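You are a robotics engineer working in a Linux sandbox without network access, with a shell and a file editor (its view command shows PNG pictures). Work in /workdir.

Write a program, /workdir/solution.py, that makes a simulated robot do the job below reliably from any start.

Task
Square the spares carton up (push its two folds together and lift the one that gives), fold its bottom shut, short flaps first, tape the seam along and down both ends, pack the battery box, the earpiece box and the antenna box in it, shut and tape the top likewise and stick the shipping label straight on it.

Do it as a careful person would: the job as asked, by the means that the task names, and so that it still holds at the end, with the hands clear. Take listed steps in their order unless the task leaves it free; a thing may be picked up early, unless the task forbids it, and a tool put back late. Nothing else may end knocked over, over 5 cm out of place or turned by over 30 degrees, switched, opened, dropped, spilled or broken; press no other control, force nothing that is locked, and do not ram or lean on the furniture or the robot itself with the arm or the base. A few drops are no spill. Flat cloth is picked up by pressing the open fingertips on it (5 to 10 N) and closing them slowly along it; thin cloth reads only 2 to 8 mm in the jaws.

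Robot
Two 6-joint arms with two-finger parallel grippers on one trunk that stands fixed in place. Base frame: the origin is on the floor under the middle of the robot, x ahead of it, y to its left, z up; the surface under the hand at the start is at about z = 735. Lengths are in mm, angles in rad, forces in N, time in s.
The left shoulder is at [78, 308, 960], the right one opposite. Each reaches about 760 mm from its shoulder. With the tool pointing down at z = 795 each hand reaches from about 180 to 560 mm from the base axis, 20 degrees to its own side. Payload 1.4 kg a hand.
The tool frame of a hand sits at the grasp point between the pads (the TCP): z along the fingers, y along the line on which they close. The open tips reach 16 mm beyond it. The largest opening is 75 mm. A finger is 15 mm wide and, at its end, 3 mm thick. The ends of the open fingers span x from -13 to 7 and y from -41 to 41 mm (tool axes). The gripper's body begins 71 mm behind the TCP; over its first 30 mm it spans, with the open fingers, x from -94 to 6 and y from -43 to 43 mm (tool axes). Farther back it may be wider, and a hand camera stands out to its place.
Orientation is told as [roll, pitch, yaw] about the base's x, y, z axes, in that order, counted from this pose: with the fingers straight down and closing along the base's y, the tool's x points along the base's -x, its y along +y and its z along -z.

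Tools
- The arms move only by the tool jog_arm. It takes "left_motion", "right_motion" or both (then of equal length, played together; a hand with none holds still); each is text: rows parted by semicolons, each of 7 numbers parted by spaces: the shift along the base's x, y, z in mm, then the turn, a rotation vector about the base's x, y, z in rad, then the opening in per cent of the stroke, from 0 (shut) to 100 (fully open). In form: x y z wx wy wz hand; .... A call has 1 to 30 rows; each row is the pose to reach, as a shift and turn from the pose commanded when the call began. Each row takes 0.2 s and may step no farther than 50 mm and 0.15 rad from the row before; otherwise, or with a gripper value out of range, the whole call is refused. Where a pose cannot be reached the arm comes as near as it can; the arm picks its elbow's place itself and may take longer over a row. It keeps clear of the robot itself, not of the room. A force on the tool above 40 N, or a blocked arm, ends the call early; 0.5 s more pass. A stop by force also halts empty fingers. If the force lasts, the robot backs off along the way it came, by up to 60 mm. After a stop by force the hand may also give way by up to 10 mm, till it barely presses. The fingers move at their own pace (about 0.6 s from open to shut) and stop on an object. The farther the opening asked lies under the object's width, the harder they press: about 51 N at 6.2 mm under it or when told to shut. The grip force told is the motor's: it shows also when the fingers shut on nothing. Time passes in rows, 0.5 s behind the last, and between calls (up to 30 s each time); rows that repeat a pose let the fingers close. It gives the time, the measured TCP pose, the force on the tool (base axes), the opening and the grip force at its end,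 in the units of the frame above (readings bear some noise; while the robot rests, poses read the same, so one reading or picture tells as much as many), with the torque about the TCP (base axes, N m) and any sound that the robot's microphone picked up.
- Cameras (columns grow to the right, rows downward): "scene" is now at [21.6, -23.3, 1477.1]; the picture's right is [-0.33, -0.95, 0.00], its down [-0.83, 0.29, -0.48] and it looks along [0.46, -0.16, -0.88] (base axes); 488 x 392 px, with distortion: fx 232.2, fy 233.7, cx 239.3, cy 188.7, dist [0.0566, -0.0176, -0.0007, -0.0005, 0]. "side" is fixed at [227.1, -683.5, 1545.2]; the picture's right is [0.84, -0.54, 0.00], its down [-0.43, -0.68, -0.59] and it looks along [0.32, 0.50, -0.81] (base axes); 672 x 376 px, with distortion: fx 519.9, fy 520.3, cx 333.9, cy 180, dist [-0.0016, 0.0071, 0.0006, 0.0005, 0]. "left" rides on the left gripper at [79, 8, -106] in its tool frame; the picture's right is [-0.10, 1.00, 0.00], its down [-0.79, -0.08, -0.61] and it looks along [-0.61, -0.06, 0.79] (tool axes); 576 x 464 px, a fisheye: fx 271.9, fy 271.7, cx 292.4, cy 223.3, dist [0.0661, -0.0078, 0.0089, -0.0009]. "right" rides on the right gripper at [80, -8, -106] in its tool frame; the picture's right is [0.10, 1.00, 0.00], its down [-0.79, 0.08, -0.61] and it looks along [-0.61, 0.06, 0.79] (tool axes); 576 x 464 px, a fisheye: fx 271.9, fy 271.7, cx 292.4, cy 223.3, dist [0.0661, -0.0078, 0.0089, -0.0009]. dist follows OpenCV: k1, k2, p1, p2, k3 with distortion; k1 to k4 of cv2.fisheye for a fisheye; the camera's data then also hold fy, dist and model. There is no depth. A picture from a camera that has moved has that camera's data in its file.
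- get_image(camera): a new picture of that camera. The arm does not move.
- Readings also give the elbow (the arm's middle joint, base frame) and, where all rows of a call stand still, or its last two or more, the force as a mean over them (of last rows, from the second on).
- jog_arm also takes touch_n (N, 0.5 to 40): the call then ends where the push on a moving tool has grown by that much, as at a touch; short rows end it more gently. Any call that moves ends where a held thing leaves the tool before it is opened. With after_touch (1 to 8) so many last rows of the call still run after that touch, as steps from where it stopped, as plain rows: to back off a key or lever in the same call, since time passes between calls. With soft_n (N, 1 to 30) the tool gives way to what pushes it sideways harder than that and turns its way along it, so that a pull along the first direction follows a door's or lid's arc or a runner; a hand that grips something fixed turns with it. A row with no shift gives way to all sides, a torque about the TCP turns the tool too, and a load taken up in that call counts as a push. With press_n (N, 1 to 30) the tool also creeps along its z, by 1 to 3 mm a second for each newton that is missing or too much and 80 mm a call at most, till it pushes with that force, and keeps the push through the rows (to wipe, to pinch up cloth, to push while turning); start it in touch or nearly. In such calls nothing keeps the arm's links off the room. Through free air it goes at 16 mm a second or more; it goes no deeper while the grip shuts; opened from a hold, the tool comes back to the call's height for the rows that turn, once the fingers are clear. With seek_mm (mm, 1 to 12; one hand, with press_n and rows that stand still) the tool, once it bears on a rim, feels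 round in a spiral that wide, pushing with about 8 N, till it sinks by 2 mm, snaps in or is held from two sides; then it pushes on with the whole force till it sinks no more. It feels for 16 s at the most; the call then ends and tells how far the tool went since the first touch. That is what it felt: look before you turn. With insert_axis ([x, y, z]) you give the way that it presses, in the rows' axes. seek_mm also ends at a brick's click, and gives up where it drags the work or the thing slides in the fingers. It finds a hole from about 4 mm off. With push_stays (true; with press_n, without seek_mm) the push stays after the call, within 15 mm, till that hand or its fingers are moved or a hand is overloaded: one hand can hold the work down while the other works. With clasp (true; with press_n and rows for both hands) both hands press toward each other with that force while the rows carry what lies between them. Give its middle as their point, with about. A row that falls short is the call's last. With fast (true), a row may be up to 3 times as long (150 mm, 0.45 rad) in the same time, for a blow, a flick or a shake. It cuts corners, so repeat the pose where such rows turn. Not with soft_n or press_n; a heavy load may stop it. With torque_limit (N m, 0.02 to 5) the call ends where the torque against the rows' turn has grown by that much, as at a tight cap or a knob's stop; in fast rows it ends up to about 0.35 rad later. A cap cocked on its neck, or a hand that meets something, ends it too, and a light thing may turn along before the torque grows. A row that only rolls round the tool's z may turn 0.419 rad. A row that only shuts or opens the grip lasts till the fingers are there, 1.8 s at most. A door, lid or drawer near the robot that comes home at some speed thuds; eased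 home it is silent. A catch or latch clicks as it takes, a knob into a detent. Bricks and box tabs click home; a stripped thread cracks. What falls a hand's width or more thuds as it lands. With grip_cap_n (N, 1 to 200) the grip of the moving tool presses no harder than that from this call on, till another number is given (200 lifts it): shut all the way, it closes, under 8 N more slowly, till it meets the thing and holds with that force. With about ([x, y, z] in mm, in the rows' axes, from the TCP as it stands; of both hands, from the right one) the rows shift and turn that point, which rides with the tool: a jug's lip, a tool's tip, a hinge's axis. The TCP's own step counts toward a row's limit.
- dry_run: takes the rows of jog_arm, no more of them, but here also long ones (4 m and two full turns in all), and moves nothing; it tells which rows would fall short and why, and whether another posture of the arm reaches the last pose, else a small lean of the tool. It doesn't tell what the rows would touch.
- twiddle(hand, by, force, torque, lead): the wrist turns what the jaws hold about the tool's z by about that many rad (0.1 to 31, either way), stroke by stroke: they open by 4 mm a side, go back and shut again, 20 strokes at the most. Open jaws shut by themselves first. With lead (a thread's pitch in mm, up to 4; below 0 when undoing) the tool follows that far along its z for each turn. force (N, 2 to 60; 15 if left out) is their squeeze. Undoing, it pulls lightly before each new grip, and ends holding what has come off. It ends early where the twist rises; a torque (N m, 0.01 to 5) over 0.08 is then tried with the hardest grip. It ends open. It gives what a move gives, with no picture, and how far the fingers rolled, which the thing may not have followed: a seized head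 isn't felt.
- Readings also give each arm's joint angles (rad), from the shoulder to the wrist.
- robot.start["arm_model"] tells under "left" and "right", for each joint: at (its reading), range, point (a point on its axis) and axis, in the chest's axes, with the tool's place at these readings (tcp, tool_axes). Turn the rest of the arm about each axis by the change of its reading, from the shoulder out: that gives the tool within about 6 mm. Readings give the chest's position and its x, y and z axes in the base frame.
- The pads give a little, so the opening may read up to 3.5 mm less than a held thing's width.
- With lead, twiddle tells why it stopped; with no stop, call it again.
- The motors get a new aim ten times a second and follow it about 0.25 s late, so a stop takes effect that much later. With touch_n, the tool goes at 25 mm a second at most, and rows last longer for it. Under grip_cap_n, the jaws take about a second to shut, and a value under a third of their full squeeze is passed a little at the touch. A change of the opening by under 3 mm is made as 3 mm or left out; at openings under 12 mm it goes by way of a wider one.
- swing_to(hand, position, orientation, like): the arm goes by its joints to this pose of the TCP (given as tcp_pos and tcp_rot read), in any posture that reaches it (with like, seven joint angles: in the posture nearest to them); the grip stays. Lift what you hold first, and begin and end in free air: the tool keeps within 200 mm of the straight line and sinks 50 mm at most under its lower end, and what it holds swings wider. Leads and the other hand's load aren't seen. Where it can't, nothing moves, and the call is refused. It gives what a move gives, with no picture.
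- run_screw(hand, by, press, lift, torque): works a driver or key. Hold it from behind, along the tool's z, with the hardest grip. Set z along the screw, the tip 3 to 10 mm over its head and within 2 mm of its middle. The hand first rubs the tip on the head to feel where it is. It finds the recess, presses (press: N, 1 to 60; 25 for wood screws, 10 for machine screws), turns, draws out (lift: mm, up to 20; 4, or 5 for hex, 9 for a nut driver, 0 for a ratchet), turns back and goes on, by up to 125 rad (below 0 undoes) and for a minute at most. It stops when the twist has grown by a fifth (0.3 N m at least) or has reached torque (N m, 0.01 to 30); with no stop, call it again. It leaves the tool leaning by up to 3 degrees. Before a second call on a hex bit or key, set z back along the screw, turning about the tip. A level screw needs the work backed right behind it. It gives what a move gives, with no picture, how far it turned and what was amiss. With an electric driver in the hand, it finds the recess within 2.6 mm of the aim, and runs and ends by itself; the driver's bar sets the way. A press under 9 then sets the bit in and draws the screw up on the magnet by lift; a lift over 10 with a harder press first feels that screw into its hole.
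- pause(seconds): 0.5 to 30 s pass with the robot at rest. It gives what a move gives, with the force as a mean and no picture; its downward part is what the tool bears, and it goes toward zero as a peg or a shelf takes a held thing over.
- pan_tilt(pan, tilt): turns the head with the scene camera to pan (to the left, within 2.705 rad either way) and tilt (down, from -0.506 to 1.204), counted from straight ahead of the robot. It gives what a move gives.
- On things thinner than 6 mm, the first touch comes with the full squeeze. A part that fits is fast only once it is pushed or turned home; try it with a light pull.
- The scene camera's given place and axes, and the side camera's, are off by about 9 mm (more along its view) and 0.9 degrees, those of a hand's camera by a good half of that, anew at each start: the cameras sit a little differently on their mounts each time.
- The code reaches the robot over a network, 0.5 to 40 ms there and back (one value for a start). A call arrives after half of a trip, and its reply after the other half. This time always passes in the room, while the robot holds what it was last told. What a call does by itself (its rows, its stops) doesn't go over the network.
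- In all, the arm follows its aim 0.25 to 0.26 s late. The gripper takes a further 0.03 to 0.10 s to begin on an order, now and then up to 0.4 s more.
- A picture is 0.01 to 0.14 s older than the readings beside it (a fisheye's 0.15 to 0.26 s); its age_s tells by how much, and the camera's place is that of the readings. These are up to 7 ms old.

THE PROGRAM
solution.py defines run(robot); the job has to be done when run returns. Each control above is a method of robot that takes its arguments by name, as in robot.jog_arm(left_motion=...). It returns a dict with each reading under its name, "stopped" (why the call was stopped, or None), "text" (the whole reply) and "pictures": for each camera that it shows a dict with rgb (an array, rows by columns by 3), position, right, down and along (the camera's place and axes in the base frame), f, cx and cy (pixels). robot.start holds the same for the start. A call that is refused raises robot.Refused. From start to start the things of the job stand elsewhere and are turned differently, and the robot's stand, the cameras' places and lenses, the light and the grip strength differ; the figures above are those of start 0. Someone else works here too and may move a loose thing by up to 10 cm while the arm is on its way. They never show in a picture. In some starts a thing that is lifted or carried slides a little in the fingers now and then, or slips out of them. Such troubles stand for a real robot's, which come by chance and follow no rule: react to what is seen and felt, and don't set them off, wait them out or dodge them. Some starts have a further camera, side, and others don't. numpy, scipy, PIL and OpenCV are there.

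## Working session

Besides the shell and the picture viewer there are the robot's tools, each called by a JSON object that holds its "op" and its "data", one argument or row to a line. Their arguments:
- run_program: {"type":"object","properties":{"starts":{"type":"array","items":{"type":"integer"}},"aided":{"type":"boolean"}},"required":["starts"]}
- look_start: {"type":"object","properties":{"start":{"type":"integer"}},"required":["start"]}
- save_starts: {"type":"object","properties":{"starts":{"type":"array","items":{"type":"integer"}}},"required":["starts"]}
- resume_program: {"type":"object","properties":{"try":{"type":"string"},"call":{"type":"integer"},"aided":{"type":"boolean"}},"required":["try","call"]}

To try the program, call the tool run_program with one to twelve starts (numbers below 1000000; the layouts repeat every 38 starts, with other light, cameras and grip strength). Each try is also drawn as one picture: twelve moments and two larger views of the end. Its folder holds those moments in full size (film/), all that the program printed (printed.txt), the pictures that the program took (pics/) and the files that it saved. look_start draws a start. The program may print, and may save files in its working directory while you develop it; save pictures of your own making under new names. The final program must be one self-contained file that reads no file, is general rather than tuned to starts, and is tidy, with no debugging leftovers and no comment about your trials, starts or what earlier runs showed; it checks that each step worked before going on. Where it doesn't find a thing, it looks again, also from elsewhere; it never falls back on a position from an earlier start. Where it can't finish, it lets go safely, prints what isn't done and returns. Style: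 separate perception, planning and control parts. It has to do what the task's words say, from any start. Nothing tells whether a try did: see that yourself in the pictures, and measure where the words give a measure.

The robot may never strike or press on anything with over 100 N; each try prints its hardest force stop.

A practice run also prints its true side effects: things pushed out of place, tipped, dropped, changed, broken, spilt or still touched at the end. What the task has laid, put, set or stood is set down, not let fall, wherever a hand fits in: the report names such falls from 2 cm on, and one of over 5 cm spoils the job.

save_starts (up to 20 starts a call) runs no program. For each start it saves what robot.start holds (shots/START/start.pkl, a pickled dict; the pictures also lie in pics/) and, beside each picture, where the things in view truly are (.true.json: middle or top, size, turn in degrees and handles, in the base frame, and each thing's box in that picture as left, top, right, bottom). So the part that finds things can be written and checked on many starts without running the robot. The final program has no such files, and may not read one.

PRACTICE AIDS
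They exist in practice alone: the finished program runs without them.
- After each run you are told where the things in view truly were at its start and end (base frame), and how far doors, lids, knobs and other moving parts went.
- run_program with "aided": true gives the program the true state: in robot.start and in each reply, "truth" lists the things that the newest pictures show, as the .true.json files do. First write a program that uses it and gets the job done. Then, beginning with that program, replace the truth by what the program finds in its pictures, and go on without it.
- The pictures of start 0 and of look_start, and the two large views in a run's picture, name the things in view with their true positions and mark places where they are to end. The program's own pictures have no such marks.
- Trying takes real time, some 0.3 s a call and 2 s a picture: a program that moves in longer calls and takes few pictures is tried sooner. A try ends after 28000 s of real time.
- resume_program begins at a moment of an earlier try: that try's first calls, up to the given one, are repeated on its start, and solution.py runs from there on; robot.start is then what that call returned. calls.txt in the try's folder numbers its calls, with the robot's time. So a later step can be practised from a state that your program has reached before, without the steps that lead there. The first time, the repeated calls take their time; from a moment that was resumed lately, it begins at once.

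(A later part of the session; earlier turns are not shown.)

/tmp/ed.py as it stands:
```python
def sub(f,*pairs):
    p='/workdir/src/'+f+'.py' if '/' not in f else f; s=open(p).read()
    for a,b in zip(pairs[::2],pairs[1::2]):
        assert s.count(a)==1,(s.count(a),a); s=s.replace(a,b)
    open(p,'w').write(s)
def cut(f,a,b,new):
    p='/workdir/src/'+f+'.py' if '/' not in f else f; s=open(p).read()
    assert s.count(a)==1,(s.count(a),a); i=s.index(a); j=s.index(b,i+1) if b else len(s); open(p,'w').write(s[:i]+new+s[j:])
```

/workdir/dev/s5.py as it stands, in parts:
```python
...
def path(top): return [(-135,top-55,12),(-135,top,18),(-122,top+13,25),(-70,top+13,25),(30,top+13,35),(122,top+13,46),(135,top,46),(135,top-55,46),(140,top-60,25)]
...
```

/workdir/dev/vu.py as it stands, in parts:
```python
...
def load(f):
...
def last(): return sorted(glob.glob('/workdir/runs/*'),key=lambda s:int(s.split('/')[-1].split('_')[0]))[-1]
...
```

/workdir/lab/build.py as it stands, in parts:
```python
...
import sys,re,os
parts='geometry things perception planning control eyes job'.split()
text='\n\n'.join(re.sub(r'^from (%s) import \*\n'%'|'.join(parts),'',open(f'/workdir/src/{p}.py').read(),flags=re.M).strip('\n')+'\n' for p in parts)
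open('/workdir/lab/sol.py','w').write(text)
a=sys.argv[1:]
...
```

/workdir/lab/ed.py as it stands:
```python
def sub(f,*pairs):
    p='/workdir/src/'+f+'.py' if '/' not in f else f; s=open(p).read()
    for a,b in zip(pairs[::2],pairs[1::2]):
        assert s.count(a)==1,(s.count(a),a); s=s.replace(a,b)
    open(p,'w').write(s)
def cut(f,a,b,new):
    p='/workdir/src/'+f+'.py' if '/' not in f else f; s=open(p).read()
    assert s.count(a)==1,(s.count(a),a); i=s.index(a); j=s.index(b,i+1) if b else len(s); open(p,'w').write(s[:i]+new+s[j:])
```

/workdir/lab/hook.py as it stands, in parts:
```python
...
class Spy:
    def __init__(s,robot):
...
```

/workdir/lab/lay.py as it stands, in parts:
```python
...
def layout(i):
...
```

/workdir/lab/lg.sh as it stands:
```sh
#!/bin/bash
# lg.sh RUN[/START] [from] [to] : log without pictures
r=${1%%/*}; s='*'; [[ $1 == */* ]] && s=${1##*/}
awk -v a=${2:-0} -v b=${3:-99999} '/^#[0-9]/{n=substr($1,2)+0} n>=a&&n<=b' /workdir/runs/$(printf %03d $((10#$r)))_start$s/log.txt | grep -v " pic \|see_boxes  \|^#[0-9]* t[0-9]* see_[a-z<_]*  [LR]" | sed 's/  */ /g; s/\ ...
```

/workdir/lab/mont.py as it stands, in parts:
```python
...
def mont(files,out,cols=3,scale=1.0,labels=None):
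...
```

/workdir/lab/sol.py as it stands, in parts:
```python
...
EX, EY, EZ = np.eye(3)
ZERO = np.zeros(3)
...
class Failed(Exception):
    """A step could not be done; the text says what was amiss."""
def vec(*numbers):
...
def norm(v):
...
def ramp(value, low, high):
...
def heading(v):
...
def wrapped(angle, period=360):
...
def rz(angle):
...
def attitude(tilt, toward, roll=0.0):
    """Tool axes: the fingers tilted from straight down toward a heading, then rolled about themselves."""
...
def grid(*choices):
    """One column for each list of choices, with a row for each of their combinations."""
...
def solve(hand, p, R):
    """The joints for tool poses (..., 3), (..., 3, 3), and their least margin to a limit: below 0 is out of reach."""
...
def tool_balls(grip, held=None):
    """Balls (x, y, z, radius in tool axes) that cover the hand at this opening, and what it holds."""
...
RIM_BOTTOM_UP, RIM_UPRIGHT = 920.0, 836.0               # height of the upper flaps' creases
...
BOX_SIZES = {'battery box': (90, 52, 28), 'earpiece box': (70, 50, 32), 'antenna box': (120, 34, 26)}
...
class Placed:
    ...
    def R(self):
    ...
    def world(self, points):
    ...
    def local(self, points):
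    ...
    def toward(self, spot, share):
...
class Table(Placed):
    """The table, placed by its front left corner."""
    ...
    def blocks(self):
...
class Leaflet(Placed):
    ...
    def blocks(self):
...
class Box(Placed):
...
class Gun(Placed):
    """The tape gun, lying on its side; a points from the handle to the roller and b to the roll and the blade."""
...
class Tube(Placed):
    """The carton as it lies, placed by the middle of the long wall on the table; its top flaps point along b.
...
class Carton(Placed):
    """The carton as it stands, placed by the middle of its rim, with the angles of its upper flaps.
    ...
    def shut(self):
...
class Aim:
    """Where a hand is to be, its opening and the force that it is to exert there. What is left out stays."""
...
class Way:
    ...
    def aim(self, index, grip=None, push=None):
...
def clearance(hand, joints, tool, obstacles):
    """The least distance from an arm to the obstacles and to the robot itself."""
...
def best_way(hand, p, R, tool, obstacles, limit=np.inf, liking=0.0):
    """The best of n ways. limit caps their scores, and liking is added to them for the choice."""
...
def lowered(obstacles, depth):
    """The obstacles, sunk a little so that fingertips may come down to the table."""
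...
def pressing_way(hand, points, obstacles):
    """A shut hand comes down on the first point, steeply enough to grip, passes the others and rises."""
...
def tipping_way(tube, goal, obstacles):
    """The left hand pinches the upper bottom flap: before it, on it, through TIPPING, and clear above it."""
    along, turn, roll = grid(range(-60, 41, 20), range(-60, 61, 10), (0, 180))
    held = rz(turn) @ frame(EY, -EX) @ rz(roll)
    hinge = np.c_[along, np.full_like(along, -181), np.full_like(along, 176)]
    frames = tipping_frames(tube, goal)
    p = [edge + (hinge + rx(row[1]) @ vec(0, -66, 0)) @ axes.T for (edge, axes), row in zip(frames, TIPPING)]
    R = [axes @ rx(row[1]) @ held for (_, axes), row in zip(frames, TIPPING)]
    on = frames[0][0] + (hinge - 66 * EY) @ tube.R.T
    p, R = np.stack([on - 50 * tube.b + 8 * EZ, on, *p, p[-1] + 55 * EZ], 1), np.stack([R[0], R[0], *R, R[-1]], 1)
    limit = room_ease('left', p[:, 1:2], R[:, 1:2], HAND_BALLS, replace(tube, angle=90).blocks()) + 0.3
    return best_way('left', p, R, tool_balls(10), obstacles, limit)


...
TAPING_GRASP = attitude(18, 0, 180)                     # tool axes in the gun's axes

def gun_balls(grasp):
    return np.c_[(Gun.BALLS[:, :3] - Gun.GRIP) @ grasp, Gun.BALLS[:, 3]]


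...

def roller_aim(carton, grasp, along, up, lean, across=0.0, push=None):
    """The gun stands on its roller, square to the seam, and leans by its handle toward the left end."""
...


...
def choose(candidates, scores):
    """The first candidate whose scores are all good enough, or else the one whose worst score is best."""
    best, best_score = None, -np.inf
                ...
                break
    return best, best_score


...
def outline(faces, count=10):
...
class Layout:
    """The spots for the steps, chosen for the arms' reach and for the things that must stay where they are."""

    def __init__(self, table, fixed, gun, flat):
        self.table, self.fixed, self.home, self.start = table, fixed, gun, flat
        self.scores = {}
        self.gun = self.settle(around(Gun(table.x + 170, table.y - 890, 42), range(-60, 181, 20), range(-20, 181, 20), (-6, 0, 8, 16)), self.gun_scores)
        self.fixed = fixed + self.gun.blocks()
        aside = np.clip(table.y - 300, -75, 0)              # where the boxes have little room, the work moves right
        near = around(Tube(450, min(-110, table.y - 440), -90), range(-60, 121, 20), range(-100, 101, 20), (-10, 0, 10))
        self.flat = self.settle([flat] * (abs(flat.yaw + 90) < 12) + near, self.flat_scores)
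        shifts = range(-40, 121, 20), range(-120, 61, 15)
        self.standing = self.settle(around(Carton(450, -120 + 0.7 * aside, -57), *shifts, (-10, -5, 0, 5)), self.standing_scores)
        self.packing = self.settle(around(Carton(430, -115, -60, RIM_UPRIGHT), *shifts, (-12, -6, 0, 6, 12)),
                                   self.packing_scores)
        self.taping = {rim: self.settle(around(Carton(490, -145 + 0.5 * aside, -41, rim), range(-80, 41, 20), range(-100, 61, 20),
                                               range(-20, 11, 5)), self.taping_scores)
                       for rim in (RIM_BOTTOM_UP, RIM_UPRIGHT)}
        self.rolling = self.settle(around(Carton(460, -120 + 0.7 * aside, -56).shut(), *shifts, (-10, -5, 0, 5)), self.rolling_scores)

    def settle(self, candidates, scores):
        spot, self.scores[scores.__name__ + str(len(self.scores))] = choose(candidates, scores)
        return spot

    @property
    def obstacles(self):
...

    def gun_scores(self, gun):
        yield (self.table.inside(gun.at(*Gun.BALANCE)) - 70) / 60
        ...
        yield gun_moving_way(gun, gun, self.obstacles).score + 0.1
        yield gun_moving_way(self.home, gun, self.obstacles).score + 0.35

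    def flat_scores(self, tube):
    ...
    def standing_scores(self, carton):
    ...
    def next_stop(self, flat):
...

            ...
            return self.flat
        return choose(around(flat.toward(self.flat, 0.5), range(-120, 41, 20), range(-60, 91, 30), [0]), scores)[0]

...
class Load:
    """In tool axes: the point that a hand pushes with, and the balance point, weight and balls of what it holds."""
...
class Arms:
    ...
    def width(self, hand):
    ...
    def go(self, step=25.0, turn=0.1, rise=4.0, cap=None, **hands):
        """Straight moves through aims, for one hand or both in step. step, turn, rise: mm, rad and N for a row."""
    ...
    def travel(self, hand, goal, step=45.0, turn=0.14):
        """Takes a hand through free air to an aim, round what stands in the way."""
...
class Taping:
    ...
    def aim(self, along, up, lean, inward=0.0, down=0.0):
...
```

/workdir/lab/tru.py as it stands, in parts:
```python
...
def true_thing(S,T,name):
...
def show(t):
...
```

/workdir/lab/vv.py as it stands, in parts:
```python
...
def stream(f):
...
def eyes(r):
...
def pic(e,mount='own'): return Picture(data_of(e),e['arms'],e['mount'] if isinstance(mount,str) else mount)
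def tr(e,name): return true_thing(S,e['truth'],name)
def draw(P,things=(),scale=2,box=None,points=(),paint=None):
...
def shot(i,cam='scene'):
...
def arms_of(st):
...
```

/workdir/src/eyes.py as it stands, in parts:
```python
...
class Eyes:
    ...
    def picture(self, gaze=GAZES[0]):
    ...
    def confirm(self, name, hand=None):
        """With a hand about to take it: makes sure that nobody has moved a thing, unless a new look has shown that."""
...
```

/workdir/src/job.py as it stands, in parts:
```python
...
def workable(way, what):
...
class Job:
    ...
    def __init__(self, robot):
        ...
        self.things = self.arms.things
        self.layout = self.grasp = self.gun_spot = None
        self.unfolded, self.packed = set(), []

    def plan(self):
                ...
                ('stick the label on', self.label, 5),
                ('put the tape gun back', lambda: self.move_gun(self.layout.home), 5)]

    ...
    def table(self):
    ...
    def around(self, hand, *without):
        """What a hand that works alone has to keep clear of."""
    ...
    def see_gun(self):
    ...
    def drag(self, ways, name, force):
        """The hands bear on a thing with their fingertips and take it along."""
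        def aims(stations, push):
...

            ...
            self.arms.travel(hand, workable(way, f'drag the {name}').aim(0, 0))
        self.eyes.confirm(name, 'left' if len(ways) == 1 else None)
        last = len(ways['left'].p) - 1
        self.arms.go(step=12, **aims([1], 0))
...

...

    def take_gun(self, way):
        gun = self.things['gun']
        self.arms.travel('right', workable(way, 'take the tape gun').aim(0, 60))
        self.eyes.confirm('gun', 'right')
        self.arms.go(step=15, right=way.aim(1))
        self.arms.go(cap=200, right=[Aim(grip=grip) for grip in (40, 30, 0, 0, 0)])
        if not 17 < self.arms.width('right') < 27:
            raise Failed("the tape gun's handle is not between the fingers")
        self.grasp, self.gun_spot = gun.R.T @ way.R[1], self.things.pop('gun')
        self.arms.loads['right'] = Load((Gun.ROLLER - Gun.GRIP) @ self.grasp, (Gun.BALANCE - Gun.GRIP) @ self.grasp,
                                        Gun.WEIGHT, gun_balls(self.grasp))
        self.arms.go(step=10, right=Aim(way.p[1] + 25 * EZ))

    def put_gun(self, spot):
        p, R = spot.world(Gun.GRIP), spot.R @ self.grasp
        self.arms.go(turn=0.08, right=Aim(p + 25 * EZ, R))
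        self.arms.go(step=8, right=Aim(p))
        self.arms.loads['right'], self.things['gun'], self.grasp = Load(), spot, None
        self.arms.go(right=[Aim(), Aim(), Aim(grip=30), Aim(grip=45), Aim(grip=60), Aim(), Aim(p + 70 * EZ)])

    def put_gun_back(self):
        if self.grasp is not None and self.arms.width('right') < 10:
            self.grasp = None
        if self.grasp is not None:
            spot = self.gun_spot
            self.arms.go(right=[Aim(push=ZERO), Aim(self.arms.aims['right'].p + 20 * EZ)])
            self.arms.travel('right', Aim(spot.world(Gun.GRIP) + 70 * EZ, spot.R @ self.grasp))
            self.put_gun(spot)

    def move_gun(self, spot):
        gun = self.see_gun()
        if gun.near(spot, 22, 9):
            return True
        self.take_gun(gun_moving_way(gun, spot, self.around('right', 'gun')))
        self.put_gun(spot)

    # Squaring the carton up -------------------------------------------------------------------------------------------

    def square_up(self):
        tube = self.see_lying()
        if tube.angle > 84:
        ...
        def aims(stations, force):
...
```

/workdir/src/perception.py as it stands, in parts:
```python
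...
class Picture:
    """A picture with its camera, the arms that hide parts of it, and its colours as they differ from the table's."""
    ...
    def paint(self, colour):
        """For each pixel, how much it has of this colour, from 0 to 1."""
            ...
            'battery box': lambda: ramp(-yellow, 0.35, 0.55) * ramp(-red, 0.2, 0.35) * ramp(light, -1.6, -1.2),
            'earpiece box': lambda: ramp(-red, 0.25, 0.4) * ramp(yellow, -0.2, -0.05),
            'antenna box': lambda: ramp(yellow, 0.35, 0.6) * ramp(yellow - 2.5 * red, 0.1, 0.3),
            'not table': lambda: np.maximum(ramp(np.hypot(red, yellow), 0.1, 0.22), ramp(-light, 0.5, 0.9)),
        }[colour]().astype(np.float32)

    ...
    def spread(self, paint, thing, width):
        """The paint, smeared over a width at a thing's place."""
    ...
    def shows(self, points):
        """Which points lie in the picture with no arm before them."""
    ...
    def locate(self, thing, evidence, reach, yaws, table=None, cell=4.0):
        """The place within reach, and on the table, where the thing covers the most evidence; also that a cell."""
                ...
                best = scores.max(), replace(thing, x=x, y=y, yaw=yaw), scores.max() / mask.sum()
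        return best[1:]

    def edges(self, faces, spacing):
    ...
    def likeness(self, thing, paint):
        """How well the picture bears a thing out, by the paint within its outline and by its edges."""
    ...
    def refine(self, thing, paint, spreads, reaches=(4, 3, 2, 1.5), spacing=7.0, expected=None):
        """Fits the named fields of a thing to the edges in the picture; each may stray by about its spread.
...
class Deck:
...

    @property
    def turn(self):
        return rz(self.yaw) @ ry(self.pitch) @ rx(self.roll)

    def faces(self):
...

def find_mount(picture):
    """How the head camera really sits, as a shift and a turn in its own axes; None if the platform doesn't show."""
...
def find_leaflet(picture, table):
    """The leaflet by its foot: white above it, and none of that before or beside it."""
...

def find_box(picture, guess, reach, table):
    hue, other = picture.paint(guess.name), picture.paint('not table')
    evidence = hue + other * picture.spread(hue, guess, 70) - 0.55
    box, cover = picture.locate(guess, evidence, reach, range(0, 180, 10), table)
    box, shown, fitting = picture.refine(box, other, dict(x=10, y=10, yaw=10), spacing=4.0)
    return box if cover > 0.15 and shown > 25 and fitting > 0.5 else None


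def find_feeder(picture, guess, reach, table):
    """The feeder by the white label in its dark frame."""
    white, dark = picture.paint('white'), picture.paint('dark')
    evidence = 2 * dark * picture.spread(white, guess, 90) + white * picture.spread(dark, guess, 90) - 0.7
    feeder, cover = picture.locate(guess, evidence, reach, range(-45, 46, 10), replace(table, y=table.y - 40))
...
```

View /tmp/v.png

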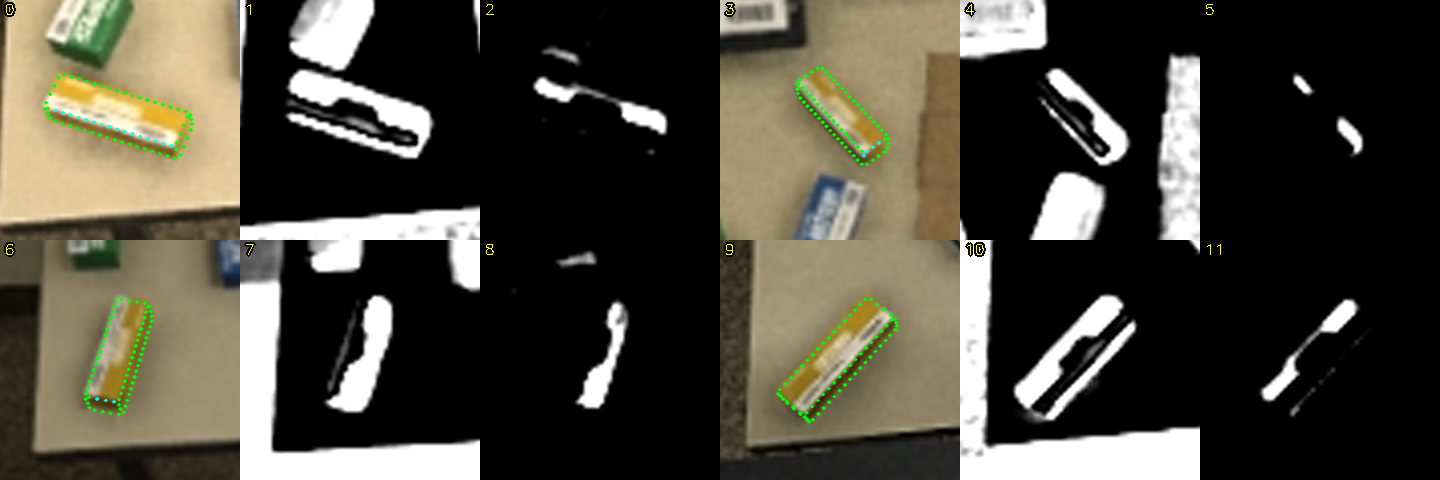

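```bash
cd /workdir; export OMP_NUM_THREADS=1 PYTHONPATH=$PYTHONPATH:lab; python3 - <<'E'
from ed import *
sub('perception',"'antenna box': lambda: ramp(yellow, 0.35, 0.6) * ramp(yellow - 2.5 * red, 0.1, 0.3)","'antenna box': lambda: ramp(yellow, 0.25, 0.45) * ramp(yellow - 2.5 * red, 0.05, 0.2) * ramp(red, -0.1, -0.03)",
"np.maximum(ramp(np.hypot(red, yellow), 0.1, 0.22), ramp(-light, 0.5, 0.9))","np.max([ramp(np.hypot(red, yellow), 0.1, 0.22), ramp(-light, 0.5, 0.9),\n                                         ramp(-yellow, 0.05, 0.12)], 0)",
"'earpiece box': lambda: ramp(-red, 0.25, 0.4)","'earpiece box': lambda: ramp(-red, 0.17, 0.3)")
cut('perception','def find_box','def find_feeder','''def find_box(picture, guess, reach, table):
    hue = picture.paint(guess.name)
    other = cv2.morphologyEx(picture.paint('not table'), cv2.MORPH_CLOSE, np.ones((4, 4)))
    evidence = hue + other * picture.spread(hue, guess, 70) - 0.55
    box, cover = picture.locate(guess, evidence, reach, range(0, 180, 10), table)
    fits = [picture.refine(replace(box, yaw=box.yaw + turn), other, dict(x=10, y=10, yaw=10), spacing=4.0)
            for turn in (0, -7, 7)]
    box, shown, fitting = max(fits, key=lambda fit: picture.likeness(fit[0], other))
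    return box if cover > 0.12 and shown > 25 and fitting > 0.4 else None


''')
sub('perception',"other = cv2.morphologyEx(picture.paint('not table'), cv2.MORPH_CLOSE, np.ones((4, 4)))","other = cv2.morphologyEx(picture.paint('not table'), cv2.MORPH_CLOSE, np.ones((3, 3)), iterations=2)")
E
python3 lab/build.py; cat > /tmp/b.py <<'E'
import sys; sys.path.insert(0,'/workdir/lab')
from vv import *
ref=Picture.refine; last=[]
def rf(s,*a,**k):
    r=ref(s,*a,**k); last.append(r[2]); return r
Picture.refine=rf
for r in ['78']+['82/%d'%i for i in (0,1,2,3,18,27)]:
  E=[e for e in eyes(r).values() if e['cam']=='scene' and e['mount'] is not None and 'table' in e['things']]
  e=E[0]; P=pic(e); T=e['things']['table']; o=[]
  for name in BOX_SIZES:
    box=find_box(P,Box(T.x+190,T.y-190,0,name),300,T); t=tr(e,name)
    o+=[name[:4],None] if box is None else [name[:4],(box.xy-t.xy).round(),round(wrapped(box.yaw-t.yaw,180)),'%.2f'%max(last[-3:])]
  print(e['id'],*o)
bad=0;errs=[]
for i in range(38):
  try: d,st=shot(i)
  except Exception: continue
  P=Picture(d,arms_of(st)); m=find_mount(P); P=Picture(d,arms_of(st),m)
  tru={t['name']:t for t in json.load(open(glob.glob(f'/workdir/shots/{i}/pics/*scene.true.json')[0]))} if isinstance(json.load(open(glob.glob(f'/workdir/shots/{i}/pics/*scene.true.json')[0])),list) else None
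  if tru is None: print(json.load(open(glob.glob(f'/workdir/shots/{i}/pics/*scene.true.json')[0])).keys()); break
  for name in BOX_SIZES:
    t=true_thing(S,tru,name)
    if t is None or P.shows(outline(t.faces())).mean()<.95: continue
    box=find_box(P,Box(450,0,0,name),330,None)
    e=None if box is None else (norm(box.xy-t.xy),abs(wrapped(box.yaw-t.yaw,180)))
    if e is None or e[1]>3 or e[0]>12: print(i,name,e)
    errs.append(e)
print(len(errs))
E
python3 /tmp/b.py
```

```text
2269 lines; 24 long
78:12 batt [1. 0.] -2 0.74 earp [1. 1.] 0 0.80 ante [ 1. -1.] 0 0.76
82/0:12 batt [-0.  2.] 0 0.92 earp [-0.  1.] 0 0.84 ante [0. 1.] -1 0.73
82/1:12 batt [1. 2.] 0 0.77 earp [2. 2.] -1 0.90 ante [2. 2.] 0 0.89
82/2:12 batt [-1.  1.] 1 0.83 earp [-1.  1.] 2 0.95 ante [-2.  3.] -1 0.81
82/3:12 batt [ 3. -1.] -1 0.76 earp [ 4. -1.] 0 0.90 ante [4. 0.] -1 0.72
82/18:12 batt [2. 0.] 1 0.98 earp [ 2. -0.] -1 0.96 ante [ 3. -0.] 0 0.87
82/27:12 batt [1. 1.] -1 0.81 earp [1. 1.] 2 0.84 ante [2. 1.] 0 0.77
dict_keys(['time_s', 'things'])
0
```

```bash
cd /workdir; export OMP_NUM_THREADS=1; cat >> lab/vv.py <<'E'
def shot_truth(i,cam='scene'): return {t['name']:t for t in json.load(open(glob.glob(f'/workdir/shots/{i}/pics/*{cam}.true.json')[0]))['things']}
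E
cat > /tmp/b.py <<'E'
import sys; sys.path.insert(0,'/workdir/lab')
from vv import *
errs=[]
for i in range(38):
  d,st=shot(i)
  P=Picture(d,arms_of(st)); m=find_mount(P); P=Picture(d,arms_of(st),m); tru=shot_truth(i)
  for name in BOX_SIZES:
    t=true_thing(S,tru,name)
    if t is None or P.shows(outline(t.faces())).mean()<.95: continue
    box=find_box(P,Box(450,0,0,name),330,Table(t.x-200,t.y+300,0))
    e=None if box is None else (round(norm(box.xy-t.xy)),round(abs(wrapped(box.yaw-t.yaw,180))))
    if e is None or e[1]>3 or e[0]>12: print(i,name,e,m is not None)
    errs.append(e)
print(len(errs))
print([ (i,show(true_thing(S,shot_truth(i),'leaflet'))) for i in (14,0,1,2,3,18,27)])
E
python3 /tmp/b.py; cat lab/lay.py; cat lab/fake.py | head -60
```

```text
0 battery box (18, 0) False
0 earpiece box (17, 0) False
0 antenna box (16, 0) False
2 battery box (3, 4) True
7 battery box (20, 1) False
30 battery box (16, 1) False
30 earpiece box (14, 4) False
30 antenna box (15, 0) False
31 battery box (13, 1) False
34 battery box (19, 1) False
34 earpiece box (20, 1) False
34 antenna box (19, 0) False
90
[(14, 'None'), (0, 'None'), (1, 'None'), (2, 'None'), (3, 'None'), (18, 'None'), (27, 'None')]
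import json,glob,numpy as np
def layout(i):
    T={}
    for f in glob.glob(f'/workdir/shots/{i}/pics/*.true.json'):
        for t in json.load(open(f))['things']: T[t['name']]=t
    return T
if __name__=='__main__':
  for i in range(38):
    T=layout(i); g=lambda k:('%4d %4d %4d'%(*T[k]['centre'][:2],T[k].get('yaw',0)) if k in T else '      ?       ')
    print('%2d'%i,'|'.join(g(k) for k in('spares carton','label feeder','red tape gun','battery box','earpiece box','antenna box')))
"""offline smoke test of the first steps"""
import sys,os,pickle,json,glob
sys.path.insert(0,'/workdir/lab')
import hook; from hook import S,np
class Fake:
    class Refused(Exception): pass
    def __init__(s,start):
        s.start=start; s.st={k:v for k,v in start.items() if k not in('pictures','arm_model')}; s.st['stopped']=None
    def put(s,h,p,R):
        s.st[h+'_tcp_pos']=list(p); s.st[h+'_tcp_rot']=list(S.Rotation.from_matrix(R).as_euler('xyz'))
    def jog_arm(s,**kw):
        s.st=dict(s.st)
        for h in S.HANDS:
            if h+'_motion' not in kw: continue
            rows=np.array([[float(x) for x in r.split()] for r in kw[h+'_motion'].split(';')]); prev=np.zeros(7); assert len(rows)<=30
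            for r in rows:
                assert S.norm(r[:3]-prev[:3])<=50.01 and S.norm(S.rotvec(S.from_rotvec(r[3:6])@S.from_rotvec(prev[3:6]).T))<=0.1501,'step'
                prev=r
            s.put(h,np.array(s.st[h+'_tcp_pos'])+r[:3],S.from_rotvec(r[3:6])@S.Rotation.from_euler('xyz',s.st[h+'_tcp_rot']).as_matrix()); s.st[h+'_width']=max(r[6]*.749,getattr(s,'w',{}).get(h,0))
        s.st['t']+=0.2*len(rows)+0.5
        return s.st
    def swing_to(s,hand,position,orientation,like): s.st=dict(s.st); s.st[hand+'_tcp_pos']=position; s.st[hand+'_tcp_rot']=orientation; return s.st
    def get_image(s,camera): return {'pictures':{camera:s.start['pictures'][camera]}}
    def pause(s,**kw): return s.st
    def pan_tilt(s,**kw): return s.st
def start(i):
    st=pickle.load(open(f'/workdir/shots/{i}/start.pkl','rb'))
    st['truth']=[t for f in glob.glob(f'/workdir/shots/{i}/pics/*.true.json') for t in json.load(open(f))['things']]
    os.makedirs('/tmp/fk',exist_ok=True); os.chdir('/tmp/fk'); os.system('rm -f /tmp/fk/*'); return st
if __name__=='__main__': hook.run(Fake(start(sys.argv[1])),upto=int(sys.argv[2])); print(open('log.txt').read()[-3000:])
```

```bash
cd /workdir; export OMP_NUM_THREADS=1; cat > /tmp/b.py <<'E'
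import sys; sys.path.insert(0,'/workdir/lab')
from vv import *
from lay import layout
print([k for k in layout(0) if 'carton' not in k])
for i in (14,0,1,2,3,18,27):
  T=layout(i); print(i,[(k,t.get('centre'),t.get('yaw'),t.get('size')) for k,t in T.items() if 'leaf' in k or 'instr' in k or 'card' in k])
ims=[]
for r in ['82/%d'%i for i in (1,2,3,18)]:
  E=[e for e in eyes(r).values() if e['cam']=='scene' and e['mount'] is not None and 'table' in e['things']]
  e=E[0]; P=pic(e); T=e['things']['table']; L=find_leaflet(P,T)
  ims+=[draw(P,[L],1.4,(120,0,400,130)),draw(P,[],1.4,(120,0,400,130),paint=P.paint('white'))]
mont(ims,'/tmp/v.png',4,1)
E
python3 /tmp/b.py
```

```text
['battery box', 'earpiece box', 'antenna box', 'shipping label']
14 []
0 []
1 []
2 []
3 []
18 []
27 []
```

View /tmp/v.png

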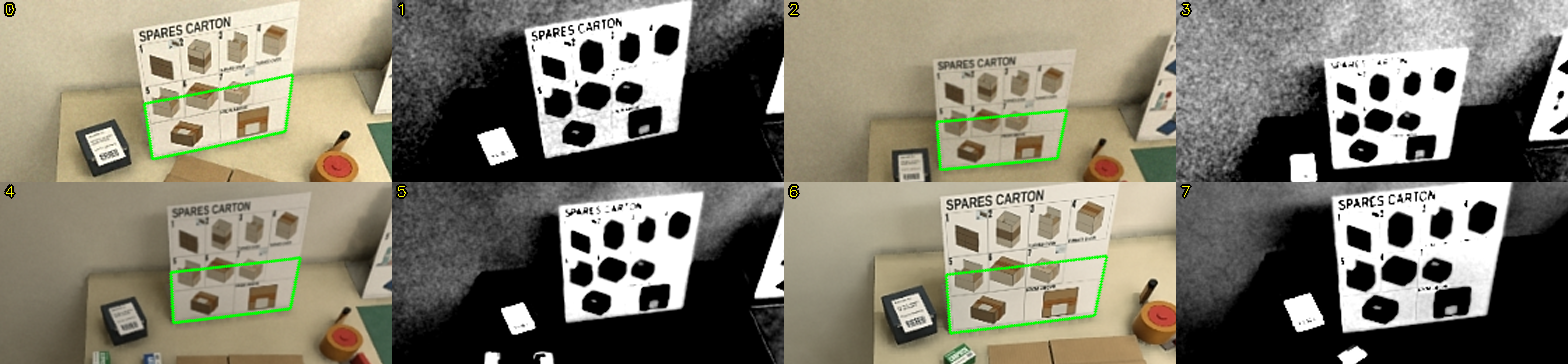

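```bash
cd /workdir; export OMP_NUM_THREADS=1; cat dev/lays.py | head -30; cat > /tmp/b.py <<'E'
import sys; sys.path.insert(0,'/workdir/lab')
from vv import *
from lay import layout
T=Table(200,300,0)
def sc(g,back,up=70):
    out=[]
    for tilt in (28,36,44,48):
        p=np.array([[g.world(Gun.GRIP-back*EX)+u*EZ for u in (up,0)]]); out.append(best_way('right',p,g.R@attitude(tilt,0),tool_balls(60),lowered(T.blocks(),20)).score)
    return max(out)
for i in range(38):
  g=true_thing(S,layout(i),'gun')
  if g is None: print(i,'?',end='; '); continue
  if sc(g,0)<0.35: print(i,show(g),['%.2f'%sc(g,b) for b in (0,20,40,60,80)],'%.2f'%sc(g,0,40))
E
python3 /tmp/b.py
```

```text
"""approximate full layouts of the 38 starts"""
from vs import *
from planning import *
def build():
    out={}
    for i in range(38):
        T=layout(i)
        if i+38<58: T={**layout(i+38),**T}
        tb=None
        for j in (i,i+38):
            if j<58 and tb is None:
                data,st=shot(j); A=arms_of(st); m=find_mount(Picture(data,A)); P=Picture(data,A,m); tb=find_table(P)
        tb=Table(round(tb.x/50)*50,round((tb.y-20)/50)*50+20,0); g=lambda k,dy=0:(*T[k]['centre'][:2],T[k]['yaw']+dy)
        fl=find_flat(P,Tube(440,-170,-90),200,range(-180,0,6),tb)
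        out[i]=dict(table=tb,leaflet=Leaflet(T['leaflet']['centre'][0]-96,T['leaflet']['centre'][1],T['leaflet']['yaw']+90) if 'leaflet' in T else Leaflet(tb.x+470,tb.y-497,0),
          feeder=Feeder(*g('shipping label',90)),gun=Gun(*g('red tape gun')) if 'red tape gun' in T else Gun(tb.x+214,tb.y-836,10),
          flat=Tube(*g('spares carton')) if 'spares carton' in T else fl or {0:Tube(500,-195,-90),1:Tube(500,-160,-118)}[i],boxes=[Box(*g(k),k) for k in BOX_SIZES])
    pickle.dump(out,open('/workdir/dev/lays.pkl','wb'))
def get(): return pickle.load(open('/workdir/dev/lays.pkl','rb'))
if __name__=='__main__': build()
0 ?; 1 ?; 2 ?; 3 ?; 4 ?; 5 ?; 6 ?; 7 ?; 8 ?; 10 ?; 11 ?; 12 ?; 13 ?; 14 ?; 15 ?; 16 ?; 17 ?; 18 ?; 19 ?; 20 ?; 22 ?; 24 ?; 26 ?; 27 ?; 28 ?; 29 ?; 30 ?; 31 ?; 32 ?; 33 ?; 34 ?; 35 ?; 36 ?; 37 ?; 
```

```bash
cd /workdir; export OMP_NUM_THREADS=1; ls shots | wc -l; cat > lab/lays.py <<'E'
"""full layouts of the 38 starts, as far as known"""
import sys; sys.path.insert(0,'/workdir/lab')
from vv import *
from lay import layout
class U(pickle.Unpickler):
    def find_class(s,m,n): return getattr(S,n) if m in('things','planning','geometry') else super().find_class(m,n)
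def get():
    L=U(open('/workdir/dev/lays.pkl','rb')).load()
    for i in L: L[i]['known']=any('red tape gun' in layout(j) for j in (i,i+38))
    for d in sorted(glob.glob('/workdir/runs/0[89]*_start*')+glob.glob('/workdir/runs/1*_start*')):
        i=int(d.split('start')[1])%38
        if os.path.exists(d+'/eye.pkl'):
            for e in stream(d+'/eye.pkl'):
                if e['n']>40: break
                if e['who'].startswith('see_box') and 'survey' not in e['who'] and 'gun' in e['things'] and e['n']<19:
                    t=e['things']; L[i].update(gun=t['gun'],flat=t['carton'],table=t['table'],known=True,**({'leaflet':t['leaflet']} if 'leaflet' in t else {})); break
    return L
E
cat > /tmp/b.py <<'E'
import sys; sys.path.insert(0,'/workdir/lab')
from lays import *
T=Table(200,300,0); L=get()
def sc(g,back,up=70):
    out=[]
    for tilt in (28,36,44,48):
        p=np.array([[g.world(Gun.GRIP-back*EX)+u*EZ for u in (up,0)]]); out.append(best_way('right',p,g.R@attitude(tilt,0),tool_balls(60),lowered(T.blocks(),20)).score)
    return max(out)
print(sum(l['known'] for l in L.values()))
print([(round(l['gun'].x-l['table'].x),round(l['gun'].y-l['table'].y),round(l['gun'].yaw)) for l in L.values() if l['known']])
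print(sorted(set((l['table'].x//50*50,round(l['table'].y/10)*10) for l in L.values())))
for i in range(38):
  g=L[i]['gun']
  if sc(g,0)<0.35: print(i,L[i]['known'],show(g),['%.2f'%sc(g,b) for b in (0,20,40,60,80)],'%.2f'%sc(g,0,40))
E
python3 /tmp/b.py
```

```text
58
15
[(216, -827, 11), (229, -784, 4), (298, -803, 19), (238, -833, 10), (217, -793, 14), (214, -836, 10), (244, -800, 19), (197, -829, 6), (295, -775, 9), (263, -783, 18), (288, -795, 24), (265, -820, 15), (214, -836, 10), (236, -777, 4), (218, -830, 11)]
[(200.0, 220), (200, 270), (200, 320), (250, 220), (250, 270), (250, 320), (250, 370), (300, 170), (300.0, 220), (300.0, 270), (300, 320), (350.0, 170), (400.0, 220), (400, 270)]
3 True 642 -614 9.7 ['0.15', '0.45', '0.73', '1.00', '1.22'] 0.24
18 True 641 -627 24.0 ['-1.32', '-1.17', '-1.03', '-0.92', '-0.82'] -1.23
```

```bash
cd /workdir; export OMP_NUM_THREADS=1; cat > /tmp/b.py <<'E'
import sys; sys.path.insert(0,'/workdir/lab')
from lays import *
T=Table(200,300,0)
def sc(g,back,side=0,ask=0,up=45):
    out=[]
    for tilt in (28,36,44,48):
        p=np.array([[g.world(Gun.GRIP-back*EX)+u*EZ for u in (up,0)]]); out.append(best_way('right',p,g.R@rz(ask)@rx(side)@attitude(tilt,0),tool_balls(60),lowered(T.blocks(),20)).score)
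    return max(out)
for g in (Gun(641,-627,24),Gun(641,-627,10),Gun(698,-666,24),Gun(698,-666,0),Gun(698,-616,12),Gun(600,-666,24)):
  print(show(g))
  for side,ask in((0,0),(-10,0),(-20,0),(-30,0),(0,-15),(-15,-15)): print('  ',side,ask,['%.2f'%sc(g,b,side,ask) for b in (0,40,80)])
E
python3 /tmp/b.py
```

```text
641 -627 24.0
   0 0 ['-1.24', '-0.95', '-0.74']
   -10 0 ['-0.43', '-0.11', '0.24']
   -20 0 ['0.42', '0.78', '0.93']
   -30 0 ['0.82', '0.86', '0.87']
   0 -15 ['-0.40', '-0.05', '0.33']
   -15 -15 ['0.62', '0.99', '1.03']
641 -627 10.0
   0 0 ['-0.11', '0.57', '1.07']
   -10 0 ['0.63', '1.08', '1.12']
   -20 0 ['0.95', '0.99', '0.99']
   -30 0 ['0.87', '0.87', '0.87']
   0 -15 ['0.61', '1.22', '1.26']
   -15 -15 ['1.01', '1.05', '1.05']
698 -666 24.0
   0 0 ['-2.93', '-2.61', '-2.36']
   -10 0 ['-2.13', '-1.78', '-1.50']
   -20 0 ['-1.37', '-0.99', '-0.68']
   -30 0 ['-0.68', '-0.27', '0.15']
   0 -15 ['-2.10', '-1.73', '-1.43']
   -15 -15 ['-1.18', '-0.76', '-0.40']
698 -666 0.0
   0 0 ['-1.17', '-0.42', '0.40']
   -10 0 ['-0.68', '0.19', '0.94']
   -20 0 ['-0.22', '0.67', '0.97']
   -30 0 ['0.25', '0.82', '0.87']
   0 -15 ['-0.74', '0.15', '0.90']
   -15 -15 ['-0.34', '0.57', '1.03']
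698 -616 12.0
   0 0 ['-1.13', '-0.53', '0.13']
   -10 0 ['-0.52', '0.21', '0.80']
   -20 0 ['0.14', '0.81', '0.97']
   -30 0 ['0.64', '0.84', '0.87']
   0 -15 ['-0.56', '0.20', '0.80']
   -15 -15 ['0.13', '0.83', '1.04']
600 -666 24.0
   0 0 ['-1.34', '-1.15', '-1.05']
   -10 0 ['-0.47', '-0.26', '-0.13']
   -20 0 ['0.43', '0.68', '0.84']
   -30 0 ['0.83', '0.85', '0.87']
   0 -15 ['-0.41', '-0.17', '-0.02']
   -15 -15 ['0.71', '0.99', '1.01']
```

```bash
cd /workdir; export OMP_NUM_THREADS=1 PYTHONPATH=$PYTHONPATH:lab; python3 - <<'E'
from ed import *
cut('planning','def gun_balls','def roller_aim','''def gun_balls(grasp, grip=Gun.GRIP):
    return np.c_[(Gun.BALLS[:, :3] - grip) @ grasp, Gun.BALLS[:, 3]]


def gun_way(gun, obstacles):
    """Over the gun's handle and on it, in the grasp for taping."""
    grip = gun.world(Gun.GRIP)
    return best_way('right', np.array([[grip + 70 * EZ, grip]]), gun.R @ TAPING_GRASP, tool_balls(60),
                    lowered(obstacles, 20))


def gun_moving_way(gun, goal, obstacles):
    """Over the gun's handle, on it, a little above the table to the goal, down, and up again."""
    tilts, back = grid((20, 28, 36, 44), (0, 25, 50, 80))
    stations = [(gun.toward(goal, share), up) for share, up in
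                ((0, 55), (0, 0), (0, 25), (0.5, 25), (1, 25), (1, 0), (1, 55))]
    p = np.stack([there.world(Gun.GRIP - back[:, None] * EX) + up * EZ for there, up in stations], 1)
    R = np.stack([there.R @ attitude(tilts, 0) for there, _ in stations], 1)
    return best_way('right', p, R, tool_balls(60), lowered(obstacles, 20), 0.5, -tilts / 200 - back / 150)


def gun_nudging_way(gun, obstacles):
    """The fingertips push the end of the handle to the left, which turns the gun."""
    pivot = gun.world(Gun.BALANCE)
    beside = gun.world(Gun.HANDLE + vec(-40, -35, -4)) - pivot
    return pressing_way('right', pivot + rz(vec(0, -12, -24)) @ beside, obstacles + gun.blocks()[1:])


''')
cut('planning','    def __init__(self, table, fixed, gun, flat)','    @property\n    def obstacles','''    def __init__(self, table, fixed, gun, flat):
        self.table, self.fixed, self.home, self.start = table, fixed, gun, flat
        self.back = choose(around(gun, (0, -12, -24), (0, 8, 16), (0, -6, -12, -18), 2), self.back_scores)
        usual = Gun(table.x + 170, table.y - 890, 42)
        self.gun = choose(around(usual, range(-60, 181, 20), range(-20, 181, 20), (-6, 0, 8, 16)), self.gun_scores)
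        self.fixed = fixed + self.gun.blocks()
        usual = Tube(450, min(-110, table.y - 440), -90)
        near = around(usual, range(-60, 121, 20), range(-100, 101, 20), (-10, 0, 10))
        self.flat = choose([flat] * (abs(flat.yaw + 90) < 12) + near, self.flat_scores)
        aside = np.clip(table.y - 300, -75, 0)          # where the boxes have little room, the work moves right
        shifts, turns = (range(-40, 121, 20), range(-120, 61, 15)), (-10, -5, 0, 5)
        self.standing = choose(around(Carton(450, -120 + 0.7 * aside, -57), *shifts, turns), self.standing_scores)
        usual = Carton(430, -115, -60, RIM_UPRIGHT)
        self.packing = choose(around(usual, *shifts, (-12, -6, 0, 6, 12)), self.packing_scores)
        self.rolling, self.taping = Carton(460, -120 + 0.7 * aside, -56).shut(), {}
        for rim in (RIM_BOTTOM_UP, RIM_UPRIGHT):
            usual = Carton(490, -145 + 0.5 * aside, -41, rim)
            near = around(usual, range(-80, 41, 20), range(-100, 61, 20), range(-20, 11, 5))
            self.taping[rim] = choose(near, self.taping_scores)
        self.rolling = choose(around(self.rolling, *shifts, turns), self.rolling_scores)

''')
sub('planning',"    return best, best_score\n","    return best\n","[0]), scores)[0]","[0]), scores)",
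"""    def gun_scores(self, gun):""","""    def back_scores(self, gun):
        yield gun_moving_way(gun, gun, self.obstacles).score + 0.15

    def gun_scores(self, gun):""","gun_moving_way(self.home, gun, self.obstacles).score + 0.35","gun_moving_way(self.back, gun, self.obstacles).score + 0.35")
cut('job','    def take_gun','    # Squaring the carton up','''    def take_gun(self, way):
        gun = self.things['gun']
        self.arms.travel('right', workable(way, 'take the tape gun').aim(0, 60))
        self.eyes.confirm('gun', 'right')
        self.arms.go(step=15, right=way.aim(1))
        self.arms.go(cap=200, right=[Aim(grip=grip) for grip in (40, 30, 0, 0, 0)])
        if not 17 < self.arms.width('right') < 27:
            raise Failed("the tape gun's handle is not between the fingers")
        self.grip, self.grasp, self.gun_spot = gun.local(way.p[1]), gun.R.T @ way.R[1], self.things.pop('gun')
        self.arms.loads['right'] = Load((Gun.ROLLER - self.grip) @ self.grasp, (Gun.BALANCE - self.grip) @ self.grasp,
                                        Gun.WEIGHT, gun_balls(self.grasp, self.grip))
        self.arms.go(step=10, right=Aim(way.p[1] + 25 * EZ))

    def put_gun(self, spot):
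        p, R = spot.world(self.grip), spot.R @ self.grasp
        self.arms.go(turn=0.08, right=Aim(p + 25 * EZ, R))
        self.arms.go(step=8, right=Aim(p))
        self.arms.loads['right'], self.things['gun'], self.grasp = Load(), spot, None
        self.arms.go(right=[Aim(), Aim(), Aim(grip=30), Aim(grip=45), Aim(grip=60), Aim(), Aim(p + 55 * EZ)])

    def put_gun_back(self):
        if self.grasp is not None and self.arms.width('right') < 10:
            self.grasp = None
        if self.grasp is not None:
            spot = self.gun_spot
            self.arms.go(right=[Aim(push=ZERO), Aim(self.arms.aims['right'].p + 20 * EZ)])
            self.arms.travel('right', Aim(spot.world(self.grip) + 55 * EZ, spot.R @ self.grasp))
            self.put_gun(spot)

    def move_gun(self, spot):
        gun, obstacles = self.see_gun(), self.around('right', 'gun')
        if gun.near(spot, 18, 9):
            return True
        way = gun_moving_way(gun, spot, obstacles)
        if way.score < 0.1 and gun.yaw > -10 and gun_moving_way(gun, gun, obstacles).score < 0.1:
            return self.drag({'right': gun_nudging_way(gun, obstacles)}, 'gun', 0)
        self.take_gun(way)
        self.put_gun(spot)

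''')
sub('job',"self.layout = self.grasp = self.gun_spot = None","self.layout = self.grip = self.grasp = self.gun_spot = None","self.move_gun(self.layout.home)","self.move_gun(self.layout.back)",
"""self.eyes.confirm(name, 'left' if len(ways) == 1 else None)
        last = len(ways['left'].p) - 1""","""self.eyes.confirm(name, hand if len(ways) == 1 else None)
        last = len(way.p) - 1""")
E
python3 lab/build.py; cat > /tmp/b.py <<'E'
import sys,time; sys.path.insert(0,'/workdir/lab')
from lays import *
import hook
L=get()
for i in (3,18,27):
  l=L[i]; t=time.time(); Y=Layout(l['table'],l['leaflet'].blocks()+l['feeder'].blocks(),l['gun'],l['flat'])
  print(i,'%.0fs'%(time.time()-t),'home',show(Y.home),'back',show(Y.back),'gun',show(Y.gun),np.round(list(Y.gun_scores(Y.gun)),2),'%.2f'%gun_moving_way(Y.home,Y.gun,l['table'].blocks()).score,'%.2f'%gun_nudging_way(Y.home,l['table'].blocks()).score)
  print('   flat',show(Y.flat),np.round(list(Y.flat_scores(Y.flat)),2),'st',show(Y.standing),np.round(list(Y.standing_scores(Y.standing)),2))
st=Y.standing
for yaw in (-100,-90,-80,-70):
  print(yaw)
  for x in (380,400,420,450,480,510):print('  ',x,' '.join('%5.2f'%tipping_way(Tube(x,y,yaw,90),Carton(450,y+60,-57),Y.table.blocks()).score for y in (-260,-220,-180,-140,-100)))
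E
python3 /tmp/b.py; lab/lg.sh 82/27 55 110 | grep "==\|SEE\|!!" | grep -v box
```

```text
2282 lines; 20 long
3 4s home 642 -614 9.7 back 642 -606 9.7 gun 514 -571 36.0 [ 1.2 -0.7  0.5  0.3  0.3  0.4] -0.01 1.35
   flat 490 -141 -90.0 <2.0 [0.6 1.1 0.7 0.7 0.8] st 490 -172 -62.0 B sk0.0 LRFB 0 0 0 0 [0.5 3.4 0.7 0.8 0.7 1.5]
18 2s home 641 -627 24.0 back 629 -627 12.0 gun 483 -622 36.0 [ 1.5 -0.7 -0.1 -0.   0.1  0.2] -0.91 1.22
   flat 450 -192 -90.0 <2.0 [0.8 1.2 0.7 0.8 0.9] st 450 -158 -57.0 B sk0.0 LRFB 0 0 0 0 [0.6 2.6 0.6 0.8 0.9 1.6]
27 8s home 421 -611 11.3 back 421 -611 11.3 gun 373 -652 36.0 [ 2.2 -0.7  2.3  0.3  0.4  0.3] 0.50 1.37
   flat 410 -242 -80.0 <2.0 [2.2 0.4 0.7 0.3 0.3] st 430 -142 -57.0 B sk0.0 LRFB 0 0 0 0 [2.5 1.1 0.7 0.8 0.4 1.6]
-100
   380  0.14  0.14  0.16  0.15  0.16
   400  0.45  0.43  0.41  0.39  0.31
   420  0.50  0.64  0.66  0.63  0.58
   450  0.50  0.85  0.85  0.85  0.77
   480  0.50  0.85  0.85  0.85  0.95
   510  0.50  0.85  0.85  0.85  1.10
-90
   380 -0.04 -0.09 -0.14 -0.00  0.05
   400  0.16  0.15  0.14  0.12  0.14
   420  0.39  0.38  0.38  0.37  0.36
   450  0.50  0.69  0.73  0.72  0.72
   480  0.50  0.85  0.85  0.85  1.04
   510  0.50  0.85  0.85  0.85  1.08
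-80
   380 -0.10 -0.23 -0.14 -0.08 -0.06
   400 -0.08 -0.07 -0.09 -0.08 -0.06
   420  0.22  0.25  0.26  0.24  0.21
   450  0.50  0.51  0.57  0.61  0.60
   480  0.50  0.85  0.85  0.85  0.96
   510  0.50  0.85  0.85  0.85  1.05
-70
   380 -0.10 -0.23 -0.14 -0.08 -0.06
   400 -0.10 -0.18 -0.14 -0.08 -0.06
   420 -0.07  0.19  0.24  0.24 -0.06
   450  0.40  0.50  0.52  0.56  0.60
   480  0.50  0.85  0.85  0.85  0.88
   510  0.50  0.85  0.85  0.85  1.05
== 2 square the carton up @62 t69 cpu14 real88
 SEE carton 403 -231 -79.5 <1.4 | true 403 -233 -80.0 <2.0
== 2 square the carton up @92 t161 cpu16 real185
 SEE carton 397 -218 -79.2 <87.8 | true 396 -219 -79.0 <86.5
== 3 stand the carton on end @95 t165 cpu17 real188
!! Trouble: the left arm has no room to stand the carton up.
== 3 stand the carton on end @95 t165 cpu17 real188
!! Trouble: the left arm has no room to stand the carton up.
== 3 stand the carton on end @95 t165 cpu17 real188
!! Trouble: the left arm has no room to stand the carton up.
== 3 stand the carton on end @95 t165 cpu17 real188
!! Trouble: the left arm has no room to stand the carton up.
== 3 stand the carton on end @95 t165 cpu17 real188
!! Trouble: the left arm has no room to stand the carton up.
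== END @95 t165 cpu17 real188
```

```bash
cd /workdir; export OMP_NUM_THREADS=1; cat > /tmp/b.py <<'E'
import sys,time; sys.path.insert(0,'/workdir/lab')
from lays import *
T=Table(200,300,0)
w=tipping_way(Tube(396,-219,-79,88),Carton(430,-142,-57),T.blocks())
j,m=solve('left',w.p,w.R); print(w.score,(m/0.4).round(2)*100,clearance('left',j,tool_balls(10),T.blocks()).round(),w.R[1][:,2],Tube(396,-219,-79).local(w.p[1]))
print(j[[0,1,2,3]].round(2)*100)
src=open('/workdir/lab/sol.py').read().replace("grid(range(-60, 41, 20), range(-60, 61, 10), (0, 180))","grid(range(-100, 41, 20), range(-90, 61, 10), (0, 180))")
N={}; exec(src,N)
for yaw in (-100,-90,-80):
  print(yaw)
  for x in (380,400,420,450):
    ws=[(N['tipping_way'](N['Tube'](x,y,yaw,90),N['Carton'](450,y+60,-57),N['Table'](200,300,0).blocks()),Tube(x,y,yaw)) for y in (-240,-180,-120)]
    print('  ',x,' '.join('%5.2f (%d %d)'%(w.score,t.local(w.p[1])[0],heading(w.R[1][:,2]@t.R)-90) for w,t in ws))
for yaw in (30,42,54,66):
  print('gun',yaw)
  for x in (560,520,480,440,400,360): print('  ',x,' '.join('%5.2f'%min(gun_way(Gun(x,y,yaw),T.blocks()).score,gun_moving_way(Gun(x,y,yaw),Gun(x,y,yaw),T.blocks()).score) for y in (-540,-580,-620,-660,-700)))
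E
python3 /tmp/b.py
```

```text
-0.06227221920451172 [144. 168. 170. 173. 163.  75.  45.  64.  78.  83.  81.  68.  -6.] [-21.   5.   8.  15.  29.  52.  80. 100.  99. 123. 143. 162. 163.] [ 0.8 -0.5 -0.3] [ -40. -114.  176.]
[[-155.   74.   13.  -40.  -96.   94.]
 [-144.   74.   18.  -51.  -86.  102.]
 [-143.   69.   17.  -45.  -85.  102.]
 [-140.   65.    7.  -27.  -84.   97.]]
-100
   380  0.25 (-79 -80)  0.16 (-100 -51)  0.16 (-60 -41)
   400  0.55 (-99 -61)  0.52 (-100 -61)  0.38 (-60 -61)
   420  0.69 (-99 -51)  0.69 (-100 -41)  0.61 (-60 -51)
   450  1.07 (-99 -51)  1.01 (-100 -51)  0.86 (-60 -41)
-90
   380 -0.04 (-20 -61) -0.00 (-99 -61)  0.11 (-100 -51)
   400  0.16 (-40 -61)  0.14 (-20 -61)  0.14 (-80 -51)
   420  0.42 (-80 -71)  0.39 (-79 -71)  0.37 (-20 -51)
   450  0.74 (-100 -51)  0.73 (-59 -51)  0.73 (-80 -41)
-80
   380 -0.09 (-80 -41) -0.02 (-100 -31) -0.05 (-100 -71)
   400 -0.06 (-20 -71) -0.02 (-100 -31) -0.06 (-20 -71)
   420  0.23 (-59 -61)  0.26 (-20 -61)  0.23 (-20 -61)
   450  0.52 (-80 -61)  0.57 (-39 -51)  0.61 (-40 -51)
gun 30
   560  0.43 -0.07 -0.80 -1.57 -2.36
   520  0.50  0.47 -0.18 -0.98 -1.80
   480  0.50  0.50  0.48 -0.44 -1.29
   440  0.50  0.50  0.50  0.14 -0.84
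   400  0.50  0.50  0.50  0.50 -0.44
   360  0.50  0.50  0.50  0.50 -0.11
gun 42
   560 -0.26 -0.96 -1.69 -2.46 -3.25
   520  0.47 -0.30 -1.07 -1.86 -2.68
   480  0.50  0.41 -0.49 -1.32 -2.16
   440  0.50  0.50  0.13 -0.82 -1.69
   400  0.50  0.50  0.50 -0.38 -1.28
   360  0.50  0.50  0.50  0.10 -0.92
gun 54
   560 -1.14 -1.83 -2.56 -3.32 -4.10
   520 -0.44 -1.16 -1.92 -2.71 -3.52
   480  0.32 -0.54 -1.33 -2.14 -2.98
   440  0.50  0.14 -0.78 -1.63 -2.49
   400  0.50  0.50 -0.28 -1.16 -2.05
   360  0.50  0.50  0.25 -0.74 -1.66
gun 66
   560 -1.98 -2.66 -3.37 -4.12 -4.88
   520 -1.26 -1.98 -2.72 -3.49 -4.28
   480 -0.58 -1.33 -2.10 -2.90 -3.72
   440  0.15 -0.72 -1.52 -2.35 -3.20
   400  0.42 -0.16 -0.99 -1.85 -2.73
   360  0.25 -0.01 -0.52 -1.40 -2.30
```

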